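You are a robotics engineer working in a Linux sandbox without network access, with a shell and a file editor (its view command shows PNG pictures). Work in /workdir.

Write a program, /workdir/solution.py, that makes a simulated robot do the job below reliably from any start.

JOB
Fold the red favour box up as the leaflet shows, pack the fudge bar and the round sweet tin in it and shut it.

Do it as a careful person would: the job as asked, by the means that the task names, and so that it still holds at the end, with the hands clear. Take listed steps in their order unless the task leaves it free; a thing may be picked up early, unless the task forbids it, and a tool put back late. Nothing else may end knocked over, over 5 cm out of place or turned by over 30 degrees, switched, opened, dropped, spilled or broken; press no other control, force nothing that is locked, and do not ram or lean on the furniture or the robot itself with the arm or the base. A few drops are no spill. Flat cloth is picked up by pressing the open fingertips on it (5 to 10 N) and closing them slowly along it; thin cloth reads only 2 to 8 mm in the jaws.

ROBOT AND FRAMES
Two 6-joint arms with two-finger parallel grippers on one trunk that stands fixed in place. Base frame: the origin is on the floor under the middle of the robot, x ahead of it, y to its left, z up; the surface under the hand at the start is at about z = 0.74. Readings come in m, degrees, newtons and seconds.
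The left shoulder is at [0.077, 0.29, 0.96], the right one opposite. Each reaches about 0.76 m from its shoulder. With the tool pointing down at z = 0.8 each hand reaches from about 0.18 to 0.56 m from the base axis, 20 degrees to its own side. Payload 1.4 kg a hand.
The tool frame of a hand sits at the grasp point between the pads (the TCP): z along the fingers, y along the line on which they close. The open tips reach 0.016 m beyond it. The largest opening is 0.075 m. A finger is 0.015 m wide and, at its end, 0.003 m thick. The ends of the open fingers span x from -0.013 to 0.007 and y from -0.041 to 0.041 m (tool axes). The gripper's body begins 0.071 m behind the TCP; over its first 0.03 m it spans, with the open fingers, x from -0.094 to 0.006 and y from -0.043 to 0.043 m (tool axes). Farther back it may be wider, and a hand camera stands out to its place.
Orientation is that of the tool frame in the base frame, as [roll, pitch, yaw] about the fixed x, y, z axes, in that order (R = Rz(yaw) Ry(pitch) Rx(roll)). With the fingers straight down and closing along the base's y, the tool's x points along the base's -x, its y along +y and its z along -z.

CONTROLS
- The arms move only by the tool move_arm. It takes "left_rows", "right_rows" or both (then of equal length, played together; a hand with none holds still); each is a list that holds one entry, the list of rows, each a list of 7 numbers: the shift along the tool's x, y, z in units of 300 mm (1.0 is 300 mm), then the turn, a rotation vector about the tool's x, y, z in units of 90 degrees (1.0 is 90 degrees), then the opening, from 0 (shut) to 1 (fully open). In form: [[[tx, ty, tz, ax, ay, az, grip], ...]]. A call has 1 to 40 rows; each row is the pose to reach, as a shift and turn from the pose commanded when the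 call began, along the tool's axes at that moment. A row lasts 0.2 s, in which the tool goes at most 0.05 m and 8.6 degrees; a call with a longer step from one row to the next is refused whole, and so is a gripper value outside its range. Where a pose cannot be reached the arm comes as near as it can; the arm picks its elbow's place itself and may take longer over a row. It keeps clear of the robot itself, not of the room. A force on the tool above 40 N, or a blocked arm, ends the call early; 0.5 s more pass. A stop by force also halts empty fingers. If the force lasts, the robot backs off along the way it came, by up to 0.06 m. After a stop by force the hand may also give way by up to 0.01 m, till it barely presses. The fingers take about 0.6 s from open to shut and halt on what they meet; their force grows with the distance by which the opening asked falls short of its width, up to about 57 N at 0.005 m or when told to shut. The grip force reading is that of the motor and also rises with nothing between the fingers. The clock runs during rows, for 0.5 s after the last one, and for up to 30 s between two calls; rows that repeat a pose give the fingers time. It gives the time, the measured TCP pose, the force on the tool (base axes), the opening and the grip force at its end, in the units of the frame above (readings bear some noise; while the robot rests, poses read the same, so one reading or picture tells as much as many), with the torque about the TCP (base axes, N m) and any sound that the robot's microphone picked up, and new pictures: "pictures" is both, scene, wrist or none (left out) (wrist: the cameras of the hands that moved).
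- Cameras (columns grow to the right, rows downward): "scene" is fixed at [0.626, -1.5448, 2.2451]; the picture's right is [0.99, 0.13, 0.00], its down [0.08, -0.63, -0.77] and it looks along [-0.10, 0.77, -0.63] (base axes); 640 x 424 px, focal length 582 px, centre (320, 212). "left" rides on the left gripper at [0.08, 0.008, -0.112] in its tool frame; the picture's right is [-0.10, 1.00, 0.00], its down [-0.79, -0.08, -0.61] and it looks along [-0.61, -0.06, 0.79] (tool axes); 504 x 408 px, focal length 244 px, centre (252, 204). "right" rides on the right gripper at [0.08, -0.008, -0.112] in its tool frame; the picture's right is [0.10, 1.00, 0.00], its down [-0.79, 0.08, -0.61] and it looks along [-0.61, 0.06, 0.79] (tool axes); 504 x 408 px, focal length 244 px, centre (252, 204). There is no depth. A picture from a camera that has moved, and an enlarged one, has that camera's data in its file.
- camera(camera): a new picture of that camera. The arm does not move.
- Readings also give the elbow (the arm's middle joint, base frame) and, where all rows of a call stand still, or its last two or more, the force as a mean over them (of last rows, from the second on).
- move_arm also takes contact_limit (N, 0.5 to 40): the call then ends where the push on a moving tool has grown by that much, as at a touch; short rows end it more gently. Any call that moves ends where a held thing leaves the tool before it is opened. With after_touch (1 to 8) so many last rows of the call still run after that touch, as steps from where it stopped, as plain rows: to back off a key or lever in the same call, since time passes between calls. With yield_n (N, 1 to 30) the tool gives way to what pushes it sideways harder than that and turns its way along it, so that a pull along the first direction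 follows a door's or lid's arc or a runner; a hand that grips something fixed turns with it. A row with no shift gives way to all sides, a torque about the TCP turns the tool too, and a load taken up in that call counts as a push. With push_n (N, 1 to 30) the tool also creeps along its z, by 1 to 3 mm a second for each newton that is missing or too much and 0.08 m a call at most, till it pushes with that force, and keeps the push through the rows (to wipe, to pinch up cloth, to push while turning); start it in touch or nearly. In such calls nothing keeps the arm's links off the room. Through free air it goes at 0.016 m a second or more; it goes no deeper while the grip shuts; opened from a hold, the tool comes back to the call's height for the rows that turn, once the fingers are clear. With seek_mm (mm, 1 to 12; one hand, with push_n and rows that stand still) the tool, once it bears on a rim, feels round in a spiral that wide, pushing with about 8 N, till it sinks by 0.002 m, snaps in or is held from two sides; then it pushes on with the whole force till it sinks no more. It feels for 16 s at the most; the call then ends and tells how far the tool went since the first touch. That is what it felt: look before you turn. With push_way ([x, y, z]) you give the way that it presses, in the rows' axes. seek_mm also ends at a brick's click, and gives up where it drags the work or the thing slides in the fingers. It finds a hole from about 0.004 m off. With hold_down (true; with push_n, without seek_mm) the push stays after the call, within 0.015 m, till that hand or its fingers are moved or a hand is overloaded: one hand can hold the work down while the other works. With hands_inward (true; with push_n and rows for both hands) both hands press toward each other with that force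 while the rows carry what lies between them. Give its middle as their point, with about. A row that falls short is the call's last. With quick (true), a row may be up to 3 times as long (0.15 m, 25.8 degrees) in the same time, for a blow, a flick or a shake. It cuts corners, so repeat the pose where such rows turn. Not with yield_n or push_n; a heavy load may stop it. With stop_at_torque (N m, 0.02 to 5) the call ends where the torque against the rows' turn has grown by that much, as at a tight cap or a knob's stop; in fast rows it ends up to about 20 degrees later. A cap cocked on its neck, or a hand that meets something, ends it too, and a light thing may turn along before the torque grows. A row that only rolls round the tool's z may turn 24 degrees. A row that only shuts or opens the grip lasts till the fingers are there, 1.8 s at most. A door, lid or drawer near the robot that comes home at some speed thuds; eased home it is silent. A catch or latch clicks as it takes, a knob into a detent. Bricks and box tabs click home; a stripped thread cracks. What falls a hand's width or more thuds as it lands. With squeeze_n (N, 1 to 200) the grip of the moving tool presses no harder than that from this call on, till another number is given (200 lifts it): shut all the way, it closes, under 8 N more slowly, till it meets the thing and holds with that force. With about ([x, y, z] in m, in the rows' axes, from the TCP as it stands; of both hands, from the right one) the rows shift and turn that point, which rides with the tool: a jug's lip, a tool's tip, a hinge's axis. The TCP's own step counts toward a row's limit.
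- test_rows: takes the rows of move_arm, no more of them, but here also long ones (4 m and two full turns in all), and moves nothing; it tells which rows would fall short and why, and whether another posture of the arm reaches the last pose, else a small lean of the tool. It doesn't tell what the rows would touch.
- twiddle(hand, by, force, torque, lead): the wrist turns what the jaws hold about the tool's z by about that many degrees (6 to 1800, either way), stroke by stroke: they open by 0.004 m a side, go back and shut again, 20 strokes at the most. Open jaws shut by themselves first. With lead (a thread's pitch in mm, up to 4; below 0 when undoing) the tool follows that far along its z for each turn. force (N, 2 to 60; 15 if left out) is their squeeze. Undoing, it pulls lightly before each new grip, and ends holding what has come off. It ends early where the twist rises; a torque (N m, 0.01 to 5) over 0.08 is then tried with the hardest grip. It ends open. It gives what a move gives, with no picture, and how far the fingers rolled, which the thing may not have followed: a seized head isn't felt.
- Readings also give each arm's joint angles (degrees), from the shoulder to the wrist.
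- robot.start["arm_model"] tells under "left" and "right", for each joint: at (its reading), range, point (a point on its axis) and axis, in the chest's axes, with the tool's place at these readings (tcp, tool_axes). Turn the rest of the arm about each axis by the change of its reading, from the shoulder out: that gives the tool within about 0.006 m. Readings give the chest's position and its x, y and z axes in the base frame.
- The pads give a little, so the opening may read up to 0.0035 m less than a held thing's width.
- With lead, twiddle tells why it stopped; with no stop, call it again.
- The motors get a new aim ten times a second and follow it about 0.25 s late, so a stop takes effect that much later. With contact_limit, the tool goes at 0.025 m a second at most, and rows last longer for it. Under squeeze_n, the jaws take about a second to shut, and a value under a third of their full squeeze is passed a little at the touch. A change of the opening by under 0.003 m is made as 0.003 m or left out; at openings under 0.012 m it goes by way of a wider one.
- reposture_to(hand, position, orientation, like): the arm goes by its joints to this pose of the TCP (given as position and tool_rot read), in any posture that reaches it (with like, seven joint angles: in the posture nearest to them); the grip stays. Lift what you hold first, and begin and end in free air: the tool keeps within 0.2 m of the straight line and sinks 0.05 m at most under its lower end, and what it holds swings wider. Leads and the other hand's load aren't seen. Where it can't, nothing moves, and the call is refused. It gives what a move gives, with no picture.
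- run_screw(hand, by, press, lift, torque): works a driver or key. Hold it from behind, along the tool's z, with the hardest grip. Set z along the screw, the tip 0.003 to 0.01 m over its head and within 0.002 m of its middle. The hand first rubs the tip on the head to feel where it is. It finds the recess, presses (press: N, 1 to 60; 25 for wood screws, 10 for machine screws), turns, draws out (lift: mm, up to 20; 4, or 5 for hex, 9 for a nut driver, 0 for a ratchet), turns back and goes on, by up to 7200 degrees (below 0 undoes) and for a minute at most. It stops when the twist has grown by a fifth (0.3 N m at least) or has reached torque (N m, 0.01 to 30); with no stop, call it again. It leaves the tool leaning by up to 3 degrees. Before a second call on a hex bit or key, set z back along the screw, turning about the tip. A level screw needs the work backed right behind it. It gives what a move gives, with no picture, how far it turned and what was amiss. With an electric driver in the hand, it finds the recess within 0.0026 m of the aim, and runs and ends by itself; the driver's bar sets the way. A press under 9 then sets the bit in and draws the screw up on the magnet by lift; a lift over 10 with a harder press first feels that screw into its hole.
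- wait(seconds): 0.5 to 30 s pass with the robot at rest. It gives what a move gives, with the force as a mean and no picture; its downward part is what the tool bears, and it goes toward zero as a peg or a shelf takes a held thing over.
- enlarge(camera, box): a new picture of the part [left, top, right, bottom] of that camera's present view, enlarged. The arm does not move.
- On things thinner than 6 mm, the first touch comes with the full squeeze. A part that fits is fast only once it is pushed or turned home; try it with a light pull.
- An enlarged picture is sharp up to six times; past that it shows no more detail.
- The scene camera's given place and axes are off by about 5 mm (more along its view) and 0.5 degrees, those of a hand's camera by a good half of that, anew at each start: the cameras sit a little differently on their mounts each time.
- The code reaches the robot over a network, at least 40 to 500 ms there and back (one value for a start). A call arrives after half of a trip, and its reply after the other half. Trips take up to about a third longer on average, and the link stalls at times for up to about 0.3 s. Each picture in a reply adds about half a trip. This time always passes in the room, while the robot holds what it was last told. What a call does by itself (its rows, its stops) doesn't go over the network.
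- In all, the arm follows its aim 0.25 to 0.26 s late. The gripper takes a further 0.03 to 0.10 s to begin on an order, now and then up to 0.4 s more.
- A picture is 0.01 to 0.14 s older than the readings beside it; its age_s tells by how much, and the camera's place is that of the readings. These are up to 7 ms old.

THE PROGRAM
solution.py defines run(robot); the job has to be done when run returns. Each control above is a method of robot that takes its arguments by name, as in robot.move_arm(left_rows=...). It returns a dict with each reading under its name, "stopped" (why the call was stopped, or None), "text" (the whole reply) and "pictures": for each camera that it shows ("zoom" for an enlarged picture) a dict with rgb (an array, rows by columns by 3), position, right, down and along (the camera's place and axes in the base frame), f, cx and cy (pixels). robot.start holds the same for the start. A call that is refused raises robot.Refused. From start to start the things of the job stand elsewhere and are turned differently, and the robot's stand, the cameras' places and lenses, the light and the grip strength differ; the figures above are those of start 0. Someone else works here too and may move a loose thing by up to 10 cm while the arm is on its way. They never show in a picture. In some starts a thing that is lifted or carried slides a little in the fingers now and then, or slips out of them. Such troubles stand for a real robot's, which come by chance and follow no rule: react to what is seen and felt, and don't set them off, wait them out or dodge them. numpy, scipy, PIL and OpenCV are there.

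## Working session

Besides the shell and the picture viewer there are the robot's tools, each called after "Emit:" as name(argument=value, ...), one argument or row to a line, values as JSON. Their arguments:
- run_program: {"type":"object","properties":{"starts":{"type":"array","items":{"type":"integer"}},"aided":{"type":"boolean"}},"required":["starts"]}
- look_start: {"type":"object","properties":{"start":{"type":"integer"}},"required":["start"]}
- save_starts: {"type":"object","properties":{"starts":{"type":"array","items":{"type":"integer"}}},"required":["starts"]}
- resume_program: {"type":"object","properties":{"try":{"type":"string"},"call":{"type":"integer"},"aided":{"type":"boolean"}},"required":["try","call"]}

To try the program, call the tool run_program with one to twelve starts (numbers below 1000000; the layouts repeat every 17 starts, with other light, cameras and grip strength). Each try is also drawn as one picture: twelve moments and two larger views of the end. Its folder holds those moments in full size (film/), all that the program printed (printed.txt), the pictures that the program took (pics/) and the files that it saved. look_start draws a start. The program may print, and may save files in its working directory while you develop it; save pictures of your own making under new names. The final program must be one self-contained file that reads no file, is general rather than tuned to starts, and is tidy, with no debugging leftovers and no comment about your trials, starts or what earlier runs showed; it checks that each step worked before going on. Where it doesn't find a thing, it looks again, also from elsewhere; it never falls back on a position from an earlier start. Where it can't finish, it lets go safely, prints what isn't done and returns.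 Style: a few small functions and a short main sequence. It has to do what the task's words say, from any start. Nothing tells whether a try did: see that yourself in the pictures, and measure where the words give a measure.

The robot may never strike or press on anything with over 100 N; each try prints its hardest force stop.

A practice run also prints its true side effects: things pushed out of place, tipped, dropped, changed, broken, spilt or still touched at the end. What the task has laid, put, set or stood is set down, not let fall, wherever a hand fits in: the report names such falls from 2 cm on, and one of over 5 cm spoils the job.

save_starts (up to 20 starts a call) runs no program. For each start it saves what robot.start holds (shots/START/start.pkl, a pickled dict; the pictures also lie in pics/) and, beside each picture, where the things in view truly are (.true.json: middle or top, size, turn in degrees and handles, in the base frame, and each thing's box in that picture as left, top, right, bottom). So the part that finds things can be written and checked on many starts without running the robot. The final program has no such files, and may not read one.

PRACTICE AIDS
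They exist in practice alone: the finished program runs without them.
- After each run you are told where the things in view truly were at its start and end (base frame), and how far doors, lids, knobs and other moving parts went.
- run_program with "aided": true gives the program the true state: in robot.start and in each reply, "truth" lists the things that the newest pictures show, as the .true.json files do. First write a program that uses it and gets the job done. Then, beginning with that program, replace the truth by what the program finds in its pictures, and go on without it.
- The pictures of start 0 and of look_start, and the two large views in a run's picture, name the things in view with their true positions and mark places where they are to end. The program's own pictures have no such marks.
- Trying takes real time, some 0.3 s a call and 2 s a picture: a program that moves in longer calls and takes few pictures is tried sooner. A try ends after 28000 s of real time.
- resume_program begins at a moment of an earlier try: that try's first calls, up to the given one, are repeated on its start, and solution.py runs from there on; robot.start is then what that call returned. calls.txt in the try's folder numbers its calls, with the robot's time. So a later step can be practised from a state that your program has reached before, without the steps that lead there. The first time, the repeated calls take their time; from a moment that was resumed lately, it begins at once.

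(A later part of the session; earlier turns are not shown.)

```bash
cd /workdir; ls; wc -l dev/*.py dev/src/*.py
```

```text
dev
pics
runs
shots
solution.py
start0
     9 dev/base.py
    52 dev/cal.py
    43 dev/cal2.py
    40 dev/colfit.py
    42 dev/colfit2.py
    18 dev/dbg.py
    26 dev/dry.py
    23 dev/e1.py
    19 dev/e2.py
    25 dev/e3.py
    20 dev/e4.py
    25 dev/e5.py
    26 dev/e6.py
    26 dev/e6b.py
    30 dev/e7.py
    31 dev/e8.py
   187 dev/exp.py
    14 dev/f1.py
     9 dev/f2.py
    10 dev/f3.py
    15 dev/f4.py
    21 dev/fing.py
    15 dev/fr.py
    23 dev/go.py
    72 dev/harness.py
    12 dev/kin.py
    27 dev/lay.py
    92 dev/lib0.py
    82 dev/lib1.py
    12 dev/rect.py
   190 dev/sim.py
    26 dev/t1.py
    30 dev/t2.py
    22 dev/util.py
   185 dev/src/a_geom.py
   184 dev/src/b_vision.py
   295 dev/src/c_motion.py
  1978 total
```

```bash
cd /workdir/dev; cat src/a_geom.py src/b_vision.py
```

```text
"""Fold the red favour box as its leaflet shows, pack the fudge and the tin, and shut it.

Lengths are in metres and angles in degrees. Poses are 4 x 4 matrices. The box frame lies in the
middle of the floor panel, with x to the box's right, y toward the lid and z up.
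"""
from collections import namedtuple

import cv2
import numpy as np
from numpy.linalg import inv, norm
from scipy import ndimage
from scipy.spatial.distance import cdist
from scipy.spatial.transform import Rotation

TABLE = 0.74
CARD = 0.0028
TIP = 0.016
JAWS = 0.075
X, Y, Z = np.eye(3)


class Failed(Exception):
    """A step did not work."""


# ---------------------------------------------------------------- poses

def sin(angle):
    return np.sin(np.radians(angle))


def cos(angle):
    return np.cos(np.radians(angle))


def bearing(y, x):
    return np.degrees(np.arctan2(y, x))


def unit(v):
    return v / (norm(v, axis=-1, keepdims=True) + 1e-12)


def pose(place=(0, 0, 0), turn=(0, 0, 0)):
    """The pose with this place and this rotation vector."""
    T = np.eye(4)
    T[:3, :3] = cv2.Rodrigues(np.radians(turn))[0]
    T[:3, 3] = place
    return T


def spin(axis, angle):
    """The pose, or array of poses, that turns about this axis."""
    K = np.zeros((4, 4))
    K[:3, :3] = [(0, -axis[2], axis[1]), (axis[2], 0, -axis[0]), (-axis[1], axis[0], 0)]
    return np.eye(4) + np.multiply.outer(sin(angle), K) + np.multiply.outer(1 - cos(angle), K @ K)


def turn_of(T):
    return Rotation.from_matrix(T[:3, :3]).as_rotvec(degrees=True)


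def apply(T, points):
    return np.asarray(points) @ np.swapaxes(T[..., :3, :3], -1, -2) + T[..., :3, 3]


def blend(A, B, share):
    T = A @ pose(turn=share * turn_of(inv(A) @ B))
    T[:3, 3] += share * (B - A)[:3, 3]
    return T


def hand_at(place, along, camera, point=(0, 0, TIP)):
    """The tool pose that has `point` at `place`, the fingers `along` and the camera on that side."""
    z = unit(np.array(along, float))
    y = unit(np.cross(z, camera))
    T = np.eye(4)
    T[:3, :3] = np.stack([np.cross(y, z), y, z], 1)
    T[:3, 3] = place - T[:3, :3] @ point
    return T


# ---------------------------------------------------------------- the arms' geometry

LINK_SHIFTS = [pose((x, 0, z)) for x, z in ((0, 0), (0.02, 0), (0, 0.264), (-0.06, 0.245), (0, 0.074), (0, 0))]
LINK_AXES = np.array([Z, Y, Y, Y, X, Z])
WRIST = np.array([-0.044, 0, -0.1663])
MASSES = np.array([0, 1.47, 0.98, 0.47, 0.4, 0.7])
CENTRES = np.array([(0, 0, 0), (0, 0, 0.132), (-0.054, 0, 0.122), (0.05, 0, 0.06), (0, 0, 0), (0, 0, 0.07)])
LOWEST = np.array([-140, -85, 20, -87, -87, -117])
HIGHEST = np.array([140, 115, 173, 87, 87, 117])
FOOT = {"left": np.array([0.06, 0.3, 0.96]), "right": np.array([0.06, -0.3, 0.96])}


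def link_poses(hand, joints):
    """The poses of the six joints and of the tool."""
    poses = [pose(FOOT[hand])]
    for shift, axis, angle in zip(LINK_SHIFTS, LINK_AXES, np.moveaxis(joints, -1, 0)):
        poses.append(poses[-1] @ shift @ spin(axis, angle))
    return np.stack(poses[1:] + [poses[-1] @ pose(-WRIST)], -3)


def joint_torques(links, point, force):
    """What a force on this point does about each joint."""
    axes = (links[..., :6, :3, :3] @ LINK_AXES[..., None])[..., 0]
    return (np.cross(point[..., None, :] - links[..., :6, :3, 3], force) * axes).sum(-1)


def joints_for(hand, T):
    """The joint angles that put the tool at T; out of reach the arm is left stretched."""
    x, y, z = np.moveaxis(apply(T, WRIST) - FOOT[hand], -1, 0)
    swing = bearing(y, x)
    R = spin(Z, -swing) @ T
    pitch = (bearing(R[..., 0, 2], R[..., 2, 2]) + 30) % 360 - 30
    lean, roll = bearing(-R[..., 1, 2], np.hypot(R[..., 1, 0], R[..., 1, 1])), bearing(R[..., 1, 0], R[..., 1, 1])
    out, up = np.hypot(x, y) - 0.02 - 0.074 * sin(pitch), z - 0.074 * cos(pitch)
    upper, fore = 0.264, np.hypot(0.06, 0.245)
    bend = np.degrees(np.arccos(np.clip((out**2 + up**2 - upper**2 - fore**2) / (2 * upper * fore), -1, 1)))
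    shoulder = bearing(out, up) - bearing(fore * sin(bend), upper + fore * cos(bend))
    elbow = bend + bearing(0.06, 0.245)
    return np.stack([swing, shoulder, elbow, pitch - shoulder - elbow, lean, roll], -1)


def true_links(hand, joints, errors):
    """Where the links are at these motor angles, given the errors of the foot, the joints and their sag."""
    links = link_poses(hand, joints)
    centres = (links[..., :6, :3, :3] @ CENTRES[..., None])[..., 0] + links[..., :6, :3, 3]
    load = MASSES @ np.tril(joint_torques(links[..., None, :, :, :], centres, -9.81 * Z))
    links = link_poses(hand, joints + errors[6:12] + errors[12:18] * load)
    return pose(FOOT[hand] + errors[:3], errors[3:6]) @ pose(-FOOT[hand]) @ links


# ---------------------------------------------------------------- the box's geometry

Panel = namedtuple("Panel", "parent hinge outline")


def cut_panel(parent, at, outward, outline):
    """A panel of the flat blank (mm). Its hinge frame has x along the crease and y out over the panel."""
    y = np.array([*outward, 0.0])
    hinge = pose(np.array([*at, 0]) / 1000)
    hinge[:3, :2] = np.stack([np.cross(y, Z), y], 1)
    corners = cv2.convexHull(np.float32(outline))[:, 0] / 1000
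    return Panel(parent, hinge, np.c_[corners, np.zeros(len(corners))])


def cut_blank():
    def across(*half):
        return [(side * x, y) for x, y in half for side in (1, -1)]

    panels = {
        "floor": cut_panel(None, (0, 0), (0, 1), across((108.2, -66.5), (108.2, 66.5))),
        "front wall": cut_panel("floor", (0, -66.5), (0, -1), across((106.3, -66.5), (106.3, -131.4))),
        "back wall": cut_panel("floor", (0, 66.5), (0, 1), across((106.3, 66.5), (106.3, 131.4))),
        "lid": cut_panel("back wall", (0, 131.4), (0, 1), across((97.3, 131.4), (97.3, 260.7))),
        "tuck flap": cut_panel("lid", (0, 260.7), (0, 1), across(
            (92.5, 260.7), (92.5, 298), (89.6, 309), (81.5, 317), (70.5, 320))),
    }
    ear = [(105, 70), (163.5, 70), (167.4, 74), (167.4, 113), (142.6, 126.7), (105, 129.2)]
    wing = [(97, 134.5), (107, 136.2), (115, 140), (124, 146.6), (136, 160.2), (153, 188.6), (153, 235), (97, 254.6)]
    for side, sign in (("right", 1), ("left", -1)):
        for name, parent, at, outline in (
                ("front ear", "front wall", (105, -66.5), [(x, -y) for x, y in ear]),
                ("back ear", "back wall", (105, 66.5), ear),
                ("outer wall", "floor", (108.2, 0), [(108.2, 68), (173.3, 68), (173.3, -68), (108.2, -68)]),
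                ("wall top", f"{side} outer wall", (173.3, 0), [(173.3, 63.7), (180.2, 63.7), (180.2, -63.7), (173.3, -63.7)]),
                ("inner wall", f"{side} wall top", (180.2, 0), [(180.2, 63.7), (243.5, 60.6), (243.5, -60.6), (180.2, -63.7)]),
                ("lid wing", "lid", (97, 131.4), wing)):
            panels[f"{side} {name}"] = cut_panel(parent, (sign * at[0], at[1]), (sign, 0), np.array(outline) * (sign, 1))
    return panels


PANELS = cut_blank()
CREASES = list(PANELS)[1:]


def panel_poses(floor, angles):
    """For each panel, the pose that carries it from the flat blank to where it is."""
    poses = {"floor": floor}
    for name, angle in zip(CREASES, angles):
        parent, hinge, _ = PANELS[name]
        poses[name] = poses[parent] @ pose(hinge[:3, 3], angle * hinge[:3, 0]) @ pose(-hinge[:3, 3])
    return poses


# ---------------------------------------------------------------- seeing the box

Shot = namedtuple("Shot", "hand joints width rgb focal centre")
FLOOR, ANGLES, JITTER = slice(0, 6), slice(6, 22), slice(22, 28)
ERRORS = {"left": slice(28, 52), "right": slice(52, 76)}
ERROR_SPREAD = np.r_[0.01, 0.005, 0.004, 0.4, 0.7, 0.3, [0.4] * 3, [2.5] * 3,
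                     0.001, 0.05, 0.1, 0.4, 0.6, 0.001, [0.003] * 3, [0.25] * 3]
JITTER_SPREAD = np.r_[[0.0006] * 3, [0.13] * 3]
FINGER_OUTLINE = np.array([(7, 19, -43.3), (6.5, 7.5, -14.9), (6.1, 2.4, 13.3), (4.7, 2.2, 16), (3.6, 0.2, 16),
                           (-11.1, -0.1, 7.8), (-45.3, 1.6, -33.1)]) / 1000


def dots_along(corners, spacing):
    """Evenly spaced points on a polyline, and its direction at each."""
    dots = [(a + (b - a) * (i + 0.5) / n, unit(b - a)) for a, b in zip(corners, corners[1:])
            for n in [max(1, round(norm(b - a) / spacing))] for i in range(n)]
    return np.array(dots).transpose(1, 0, 2)


def rim_of(name):
    """Points round a panel, the way out at each, and whether it is a cut edge rather than a crease."""
    outline = PANELS[name].outline
    points, along = dots_along(np.r_[outline, outline[:1]], 0.008)
    out = np.cross(along, Z)
    joined = [other for other in PANELS if name == PANELS[other].parent or other == PANELS[name].parent]
    return points, out, ~np.any([covers(other, points + 0.001 * out) for other in joined], 0)


def covers(name, points):
    outline = PANELS[name].outline
    out = np.cross(np.roll(outline, -1, 0) - outline, Z)
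    return (points @ out.T < (outline * out).sum(1)).all(1)


RIMS = {name: rim_of(name) for name in PANELS}
RIM_PANEL = np.concatenate([[name] * len(rim[0]) for name, rim in RIMS.items()])
RIM_CUT = np.concatenate([rim[2] for rim in RIMS.values()])


def redness(rgb):
    r, g, b = np.moveaxis(rgb.astype(np.float32), -1, 0)
    return (r - g - np.maximum(g - b, 0)) / (r + g + 20)


def project(shot, points):
    return points[..., :2] / np.maximum(points[..., 2:], 0.005) * shot.focal + shot.centre


def rays_at(shot, pixels):
    return np.concatenate([(pixels - shot.centre) / shot.focal, np.ones_like(pixels[..., :1])], -1)


def sample(image, pixels):
    """The image's values at a two-dimensional array of pixels; NaN outside it."""
    return cv2.remap(np.float32(image), np.float32(pixels), None, cv2.INTER_LINEAR, borderValue=(np.nan,) * 3)


def depth_of_box(poses, rays):
    """How far along each ray the box lies, for panel poses in the camera's frame."""
    depth = np.full(len(rays), np.inf)
    for name, T in poses.items():
        far = T[:3, 3] @ T[:3, 2] / (rays @ T[:3, 2] + 1e-12)
        hit = (far > 0) & (far < depth) & covers(name, apply(inv(T), rays * far[:, None]))
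        depth[hit] = far[hit]
    return depth


def edge_offsets(strength, steps):
    """Where each row of edge strengths peaks, and whether it has a clear peak."""
    strength = np.nan_to_num(strength).clip(0)
    peak = (strength * (1 - 0.5 * abs(steps) / abs(steps).max())).argmax(1)
    weight = strength**2 * (abs(np.arange(len(steps)) - peak[:, None]) <= 3)
    return weight @ steps / (weight.sum(1) + 1e-9), weight.max(1) > 6**2


class Tracker:
    """A Kalman filter for the box's pose, its crease angles and the errors of both arms and their cameras.

    It is fed with the edges of the box and of the fingers in the hand cameras' pictures.
    """

    def __init__(self, mounts):
        self.mounts = mounts
        self.state = np.zeros(76)
        self.state[2] = TABLE + CARD / 2
        spread = np.r_[0.02, 0.02, 0.0002, 0.05, 0.05, 4, [0.1] * 16, JITTER_SPREAD, ERROR_SPREAD, ERROR_SPREAD]
        self.doubt = np.diag(spread**2)

    def box(self, state=None):
        x = self.state if state is None else state
        return pose(x[:3], x[5] * Z) @ pose(turn=(x[3], x[4], 0))

    def angle(self, crease):
        return self.state[ANGLES][CREASES.index(crease)]

    def links(self, hand, joints):
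        return true_links(hand, joints, self.state[ERRORS[hand]])

    def tool(self, hand, joints):
        return self.links(hand, joints)[-1]

    def reset(self, index, spread, value=None):
        """Forget what was known of these entries of the state."""
        index = np.arange(len(self.state))[index]
        self.doubt[index] = self.doubt[:, index] = 0
        self.doubt[index, index] = np.square(spread)
        if value is not None:
            self.state[index] = value

    def camera(self, shot, state):
        errors, jitter = state[ERRORS[shot.hand]], state[JITTER]
        tool = true_links(shot.hand, shot.joints, errors)[-1] @ pose(jitter[:3], jitter[3:])
        return tool, self.mounts[shot.hand] @ pose(errors[18:21], errors[21:])

    def panels_seen(self, shot, state):
        tool, mount = self.camera(shot, state)
        return panel_poses(inv(tool @ mount) @ self.box(state), state[ANGLES]), mount

    def edges(self, shot, state):
        """Points on the rims of the visible faces and of the fingers, and their directions (camera frame)."""
        poses, mount = self.panels_seen(shot, state)
        points, along = [], []
        for name, T in poses.items():
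            face = -np.sign(T[:3, 3] @ T[:3, 2])
            points.append(apply(T, RIMS[name][0] + face * CARD / 2 * Z))
            along.append(face * RIMS[name][1] @ np.array([T[:3, 1], -T[:3, 0], T[:3, 2]]))
        dots, ways = dots_along(FINGER_OUTLINE, 0.005)
        for side in (1, -1):
            points.append(apply(inv(mount), (dots + shot.width / 2 * Y) * (1, side, 1)))
            along.append(side * ways * (1, side, 1) @ mount[:3, :3])
        return np.concatenate(points), np.concatenate(along), poses

    def match(self, shot, state, reach):
        """Look within `reach` pixels of each expected edge point for the real edge."""
        points, along, poses = self.edges(shot, state)
        pixels = project(shot, points)
        out = unit(project(shot, points + 0.001 * along) - pixels) @ np.array([[0, 1], [-1, 0]])
        n = len(RIM_PANEL)
        through = np.array([poses[name][:3, 2] for name in RIM_PANEL])
        through *= np.sign((through * points[:n]).sum(1, keepdims=True)) * CARD
        cut_width = ((project(shot, points[:n] + through) - pixels[:n]) * out[:n]).sum(1)
        behind = depth_of_box(poses, rays_at(shot, pixels[:n] + (5 + cut_width.clip(0))[:, None] * out[:n]))
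        hidden = np.minimum(depth_of_box(poses, rays_at(shot, pixels[:n] - out[:n])), behind) < points[:n, 2] - 0.008
        inside = (abs(pixels / shot.centre - 1) < 0.98).all(1) & (points[:, 2] > 0.04)
        due = inside & np.r_[~hidden & (np.isinf(behind) | RIM_CUT & (cut_width > 1.2)),
                             np.full(len(points) - n, shot.width > 0.07)]
        steps = np.arange(-reach - 6, reach + 6.1, 0.5)
        rgb = sample(shot.rgb, pixels[:, None] + steps[:, None] * out[:, None])
        red, level, chroma = redness(rgb), rgb[..., 0], rgb[..., 0] - rgb[..., 1]

        def at(values, shift):
            return values[:, 12 + shift:values.shape[1] - 12 + shift]

        leaves_card = (at(red, -4) > 0.2) & (at(level, 12) > 0.5 * at(level, -4))
        leaves_card[:n] &= np.where(np.isinf(behind)[:, None], at(red, 12)[:n] < 0.12, at(red, 12)[:n] > 0.2)
        leaves_finger = (at(red, -5) < 0.2) & (at(level, 4) > 1.6 * at(level, -4))
        strength = np.r_[((at(chroma, -1) - at(chroma, 1)) * leaves_card)[:n],
                         ((at(level, 1) - at(level, -1)) * leaves_finger)[n:]]
        offset, clear = edge_offsets(strength, steps[12:-12])
        return due, due & clear, offset, out

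    def slopes(self, shot, state):
        """How the edge points' pixels change with each entry of the state."""
        base = project(shot, self.edges(shot, state)[0])
        slopes = np.zeros((*base.shape, len(state)))
        for i in np.r_[:JITTER.stop, ERRORS[shot.hand]]:
            slopes[..., i] = (project(shot, self.edges(shot, state + 1e-5 * np.eye(len(state))[i])[0]) - base) / 1e-5
        return slopes

    def fit(self, shot, guess):
        """The state near `guess` that fits the picture, its covariance, and the edge points due and confirmed."""
        state, prior = guess, inv(self.doubt)
        for reach in (40, 25, 14, 8, 5, 3, 3):
            due, seen, offset, out = self.match(shot, state, reach)
            J = np.einsum("ni,nij->nj", out, self.slopes(shot, state))[seen]
            step = np.zeros(len(state))
            for _ in range(4):
                weight = 1 / ((reach / 4)**2 + 3 * (offset[seen] - J @ step)**2)
                doubt = inv(prior + J.T * weight @ J)
                step = doubt @ (J.T @ (weight * offset[seen]) + prior @ (guess - state))
            state = state + step
        return state, doubt, due, seen & (abs(offset) < 1.5)
```

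```bash
cd /workdir/dev; cat src/c_motion.py
```

```text
# ---------------------------------------------------------------- moving the arms

STIFFNESS = np.array([400, 400, 400, 22, 15, 15])
SLACK = np.array([0.05, 0.25, 0.2, 0.5, 0.55, 0.5])
BEAM = np.array([(-0.2, -0.49, 0.82), (0.15, 0.49, 0.93)])
JOINT_MARGIN = np.array([20, 20, 20, 20, 35, 15])
NO_FORCE = np.zeros(3)
RANDOM = np.random.default_rng(0)


def hull_balls():
    """Balls that cover an arm: the link of each, how it moves with the jaws, its centre and its radius."""
    rods = [(1, 0, (0, 0, 150, 42), (0, 0, 264, 42)), (2, 0, (-60, 0, 40, 38), (-60, 0, 245, 38)),
            (3, 0, (-45, 0, 10, 34), (-60, 0, 74, 34)), (4, 0, (0, 0, -10, 33), (0, 0, 55, 33)),
            (6, 0, (0, 0, -112, 13), (60, 0, -112, 13)), (6, 0, (85, -4, -120, 26), (85, 4, -120, 26))]
    rods += [(6, 0, (x, -29, -86, 16), (x, 29, -86, 16)) for x in (-8, -44, -80)]
    finger = [((3.5, 1, 9, 2.3), (3, 3, -10, 3.3)), ((-7, 1, 10, 2.3), (-22, 3, -10, 3.3)),
              ((2, 4, -16, 4), (-3, 10, -45, 9)), ((-27, 4, -16, 4), (-54, 10, -45, 9)),
              ((-9, 3, -10, 3.3), (-28, 10, -45, 9)), ((-4, 10, -60, 10), (-85, 10, -60, 10))]
    rods += [(6, side, *np.multiply(ends, (1, side, 1, 1))) for side in (1, -1) for ends in finger]
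    balls = np.array([(link, side, *ball / 1000) for link, side, a, b in rods
                      for ball in np.linspace(a, b, 2 + int(1.1 * norm(np.subtract(a, b)) / (a[3] + b[3])))])
    return balls[:, 0].astype(int), balls[:, 1], balls[:, 2:5], balls[:, 5]


BALL_LINK, BALL_SIDE, BALL_CENTRE, BALL_RADIUS = hull_balls()
BALL_MARGIN = np.where(BALL_SIDE, 0.2 * norm(BALL_CENTRE - TIP * Z, axis=1) - 0.001, 0.02).clip(max=0.02)


def hull(links, width):
    links = links[..., BALL_LINK, :3, :]
    return (links[..., :3] @ (BALL_CENTRE + np.outer(BALL_SIDE * width / 2, Y))[..., None])[..., 0] + links[..., 3]


def distance_to_panel(name, T, points):
    points, outline = apply(inv(T), points), PANELS[name].outline
    out = unit(np.cross(np.roll(outline, -1, 0) - outline, Z))
    beside = (out @ points.T - (outline * out).sum(1)[:, None]).max(0).clip(0)
    return np.hypot(beside, points[:, 2]) - CARD / 2


ATTITUDES = np.array([spin(Z, side) @ spin(Y, 180 - tilt) @ spin(Z, roll + side) for tilt in range(0, 100, 12)
                      for side in np.arange(0, 360, 360 / max(1, round(30 * sin(tilt)))) for roll in range(0, 360, 20)])
Step = namedtuple("Step", "poses panels force jaws held", defaults=(NO_FORCE, 0, None))


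def tips_at(place, attitudes=ATTITUDES):
    """Tool poses that have the fingertips' middle at this place."""
    return pose(place) @ attitudes @ pose(-TIP * Z)


def closing_along(axis):
    """The attitudes that have the tool's y, along which the jaws close, on this axis."""
    along = np.cross(axis, Z + 0.01 * X)
    return hand_at((0, 0, 0), along, np.cross(axis, along), (0, 0, 0)) @ spin(Y, np.arange(0, 360, 4))


class Arm:
    """One arm. It takes true tool poses and allows for its errors, its joints' friction and their softness."""

    def __init__(self, rig, hand):
        self.rig, self.hand = rig, hand
        self.jaws = self.width
        self.restart(self.reading())

    def restart(self, command):
        self.command, self.aim = command, joints_for(self.hand, command)
        self.slack, self.preload = np.zeros(6), np.zeros(6)

    def reading(self):
        readings = self.rig.readings
        turn = Rotation.from_euler("xyz", readings[self.hand + "_tool_rot"], degrees=True)
        return pose(readings[self.hand + "_position"], turn.as_rotvec(degrees=True))

    @property
    def width(self):
        return self.rig.readings[self.hand + "_gripper_width"]

    @property
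    def joints(self):
        return joints_for(self.hand, self.reading())

    @property
    def tool(self):
        return self.rig.tracker.tool(self.hand, self.joints)

    @property
    def goal(self):
        return self.rig.tracker.tool(self.hand, self.aim)

    def solve(self, T):
        """The motor angles at which the tool is truly at T."""
        joints = joints_for(self.hand, T)
        for _ in range(4):
            offset = inv(self.rig.tracker.tool(self.hand, joints)) @ link_poses(self.hand, joints)[-1]
            joints = joints_for(self.hand, T @ offset)
        return joints

    def move(self, poses, force=NO_FORCE, jaws=None, point=(0, 0, TIP), pace=0.02, **options):
        """Go through the poses in straight lines, leaning on `point` of the tool with `force`.

        Force, jaws and point are given once or for each pose.
        """
        n = len(poses)
        rows, before = [], self.goal
        for T, push, width, at in zip(poses, np.broadcast_to(force, (n, 3)),
                                      np.broadcast_to(self.jaws if jaws is None else jaws, n), np.broadcast_to(point, (n, 3))):
            preload = np.degrees(joint_torques(link_poses(self.hand, self.solve(T)), apply(T, at), push) / STIFFNESS)
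            way = max(norm((T - before)[:3, 3]), 0.003 * abs(self.solve(T) - self.solve(before)).max())
            for share in np.linspace(0, 1, 2 + int(way / pace))[1:]:
                rows.append((self.solve(blend(before, T, share)), self.preload + share * (preload - self.preload),
                             self.jaws + share * (width - self.jaws)))
            before, self.preload, self.jaws = T, preload, width
        self.follow(rows, **options)

    def trim(self):
        """Make up for what the joints fell short of their aim."""
        miss = self.aim - self.joints
        self.preload = self.preload + miss
        self.slack = np.clip(self.slack + 2 * miss, -SLACK, SLACK)
        self.follow([(self.aim, self.preload, self.jaws)])

    def follow(self, rows, **options):
        """Run rows of joint angles, joint preload and jaw width."""
        steps = [(self.command, 0)]
        for joints, preload, width in rows:
            self.slack, self.aim = np.clip(self.slack + 4 * (joints - self.aim), -SLACK, SLACK), joints
            A, B = steps[-1][0], link_poses(self.hand, np.clip(joints + self.slack + preload, LOWEST, HIGHEST))[-1]
            parts = 1 + int(max(norm((B - A)[:3, 3]) / 0.048, norm(turn_of(inv(A) @ B)) / 8.3))
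            steps += [(blend(A, B, (i + 1) / parts), width) for i in range(parts)]
        for first in range(1, len(steps), 40):
            batch = steps[first:first + 40]
            rows = [np.r_[D[:3, 3] / 0.3, turn_of(D) / 90, np.clip(width / JAWS, 0, 1)].tolist()
                    for T, width in batch for D in [inv(self.command) @ T]]
            reply = self.rig.call("move_arm", **{self.hand + "_rows": [rows]}, **options)
            self.command = batch[-1][0]
            if reply["stopped"] or "approached as far" in reply["text"]:
                self.restart(self.reading())
                raise Failed(f"the {self.hand} hand was stopped on its way")

    def shift(self, by, **options):
        self.move([pose(by) @ self.goal], **options)

    def gaps(self, links, width, panels):
        """How far each ball of this arm is from the card, and from the other arm, the table and the robot's beam."""
        other, big = self.rig.other(self), BALL_RADIUS > 0.005
        others = hull(self.rig.tracker.links(other.hand, other.joints), other.width)[big]
        balls = hull(links, width).reshape(-1, 3)
        card = [distance_to_panel(name, T, balls) for name, T in panels.items()]
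        hard = [(cdist(balls, others) - BALL_RADIUS[big]).min(1) - 0.015, norm(balls - balls.clip(*BEAM), axis=1),
                balls[:, 2] - TABLE]
        return np.reshape([np.min(card, 0), np.min(hard, 0)], (2, -1, len(BALL_RADIUS))) - BALL_RADIUS

    def strain(self, step):
        """The joint angles for each pose of a step, and its costs: in the joints, near card and near hard things."""
        poses = pose(-0.003 * unit(step.force) * (not step.held)) @ step.poses
        joints = joints_for(self.hand, poses)
        links = link_poses(self.hand, joints)
        give = np.degrees(joint_torques(links, apply(poses, TIP * Z), step.force) / STIFFNESS)
        motors = joints + give - self.rig.tracker.state[ERRORS[self.hand]][6:12]
        room = (np.minimum(motors - LOWEST, HIGHEST - motors) / JOINT_MARGIN).min(1)
        costs = np.zeros((3, len(joints)))
        costs[0] = np.where(room > 0, 60 * (1 - room).clip(0)**4 + (give**2).sum(1) / 30, 1e4)
        gaps = self.gaps(links[room > 0], max(step.jaws, CARD), step.panels)
        if step.held is not None:
            gaps[0][:, BALL_SIDE != 0] += BALL_MARGIN[BALL_SIDE != 0]
        costs[1:, room > 0] = [[30], [300]] * ((BALL_MARGIN - gaps) / (BALL_MARGIN + 0.002)).max(2).clip(0)**4
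        return joints, costs

    def plan(self, steps):
        """Choose one pose of each step so that the arm is at ease all the way and turns little."""
        total, before, trail = np.zeros(1), self.aim[None], []
        for step in steps:
            joints, costs = self.strain(step)
            good = np.sort(np.argsort(costs.sum(0))[:500])
            turn = cdist(joints[good], before, "sqeuclidean") / (25 if trail else 150)**2
            ways = total + turn + turn**2 / 2
            if step.held:
                ways[~np.eye(len(good), dtype=bool)] = np.inf
            total, before = ways.min(1) + costs.sum(0)[good], joints[good]
            trail.append((step.poses[good], costs.T[good], ways.argmin(1)))
        best, chosen = total.argmin(), []
        for poses, costs, source in reversed(trail):
            chosen.insert(0, (poses[best], costs[best]))
            best = source[best]
        return [np.array(column) for column in zip(*chosen)]

    def room(self, joints, width):
        """How far each ball is from anything, at each of these motor angles."""
        return self.gaps(self.rig.tracker.links(self.hand, joints), width, self.rig.panels()).min(0)

    def sweep_of(self, joints, turns):
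        """How far the fastest part of the arm goes for these turns of its joints."""
        a, b = (hull(link_poses(self.hand, joints + share * turns), 0) for share in (0, 0.01))
        return 100 * norm(b - a, axis=-1).max(-1)

    def line(self, a, b, spacing):
        return np.linspace(a, b, 2 + int(self.sweep_of((a + b) / 2, b - a) / spacing))[1:]

    def escape(self, joints, width):
        """Small steps that lead from these motor angles away from everything near."""
        way, turn = [joints], np.zeros(6)
        while len(way) < 16:
            turns = turn + RANDOM.normal(0, (0.3, 0.5, 0.7, 1.2, 1.2, 2), (80, 6))
            turns *= 0.008 / self.sweep_of(way[-1], turns)[:, None]
            options = np.r_[way[-1:], np.clip(way[-1] + turns, LOWEST, HIGHEST)]
            room = self.room(options, width)
            best = np.exp(-room / 0.006).sum(1).argmin()
            if best == 0 or room[0].min() > 0.03:
                break
            turn = options[best] - way[-1]
            way.append(options[best])
        return way

    def route(self, a, b, width):
        """A short way through free air between two sets of motor angles."""
        least = min(0.025, self.room(np.array([a, b]), width).min() - 0.003)

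        def near(joints):
            shift = RANDOM.normal((0, 0, 0.06), 0.07)
            return np.clip(joints_for(self.hand, pose(shift) @ link_poses(self.hand, joints)[-1]), LOWEST, HIGHEST)

        def through(stops, spacing):
            return np.concatenate([self.line(*ends, spacing) for ends in zip([a, *stops], [*stops, b])])

        for count in (1, 60, 600):
            ways = [[]] + [[near(a + RANDOM.random(6) * (b - a))] for _ in range(count)]
            ways += [[near(a), near(b)] for _ in range(count)]
            for stops in sorted(ways[:1] if count == 1 else ways, key=lambda stops: len(through(stops, 0.02))):
                if all(self.room(through(stops, spacing), width).min() > least for spacing in (0.08, 0.015)):
                    return through(stops, 0.04)
        raise Failed(f"there is no free way for the {self.hand} hand")

    def travel(self, T, jaws=JAWS):
        """Go to T through free air."""
        end = self.solve(T)
        if (end < LOWEST).any() or (end > HIGHEST).any():
            raise Failed(f"the {self.hand} hand cannot reach its place")
        leave, arrive = self.escape(self.aim, self.jaws), self.escape(end, jaws)
        way = [(joints, self.jaws) for joints in leave[::-2][::-1]]
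        way += [(joints, jaws) for joints in [*self.route(leave[-1], arrive[-1], jaws), *arrive[::-2], end]]
        self.jaws, self.preload = jaws, np.zeros(6)
        self.follow([(joints, self.preload, width) for joints, width in way])

    def synchronise(self):
        """Tell the robot the present pose outright, so that rows count from a known command."""
        T = self.reading()
        self.rig.call("reposture_to", hand=self.hand, position=T[:3, 3].tolist(),
                      orientation=list(self.rig.readings[self.hand + "_tool_rot"]))
        self.restart(T)

    def shoot(self):
        picture = self.rig.call("camera", camera=self.hand)["pictures"][self.hand]
        return Shot(self.hand, self.joints, self.width, picture["rgb"], picture["f"], centre_of(picture))


def centre_of(picture):
    return np.array([picture["cx"], picture["cy"]]) - 0.5


def camera_of(picture):
    axes = Rotation.from_matrix(np.stack([picture["right"], picture["down"], picture["along"]], 1))
    return pose(picture["position"], axes.as_rotvec(degrees=True))


class Rig:
    """The robot with its two arms and what it knows of the box."""

    def __init__(self, robot):
        self.robot, self.readings = robot, dict(robot.start)
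        self.left, self.right = self.arms = Arm(self, "left"), Arm(self, "right")
        self.tracker = Tracker({arm.hand: inv(arm.reading()) @ camera_of(robot.start["pictures"][arm.hand])
                                for arm in self.arms})

    def call(self, control, **arguments):
        reply = getattr(self.robot, control)(**arguments)
        self.readings.update(reply)
        return reply

    def other(self, arm):
        return self.right if arm is self.left else self.left

    def panels(self, angles=None, moved=np.eye(4)):
        """The poses of the panels as they are, or as they would be with some creases at other angles."""
        return panel_poses(moved @ self.box, [(angles or {}).get(name, self.tracker.angle(name)) for name in CREASES])

    @property
    def box(self):
        return self.tracker.box()

    def hinge(self, crease):
        """The crease's frame: x along it, y over the unfolded panel, z the way that it folds."""
        return self.panels()[PANELS[crease].parent] @ PANELS[crease].hinge
```

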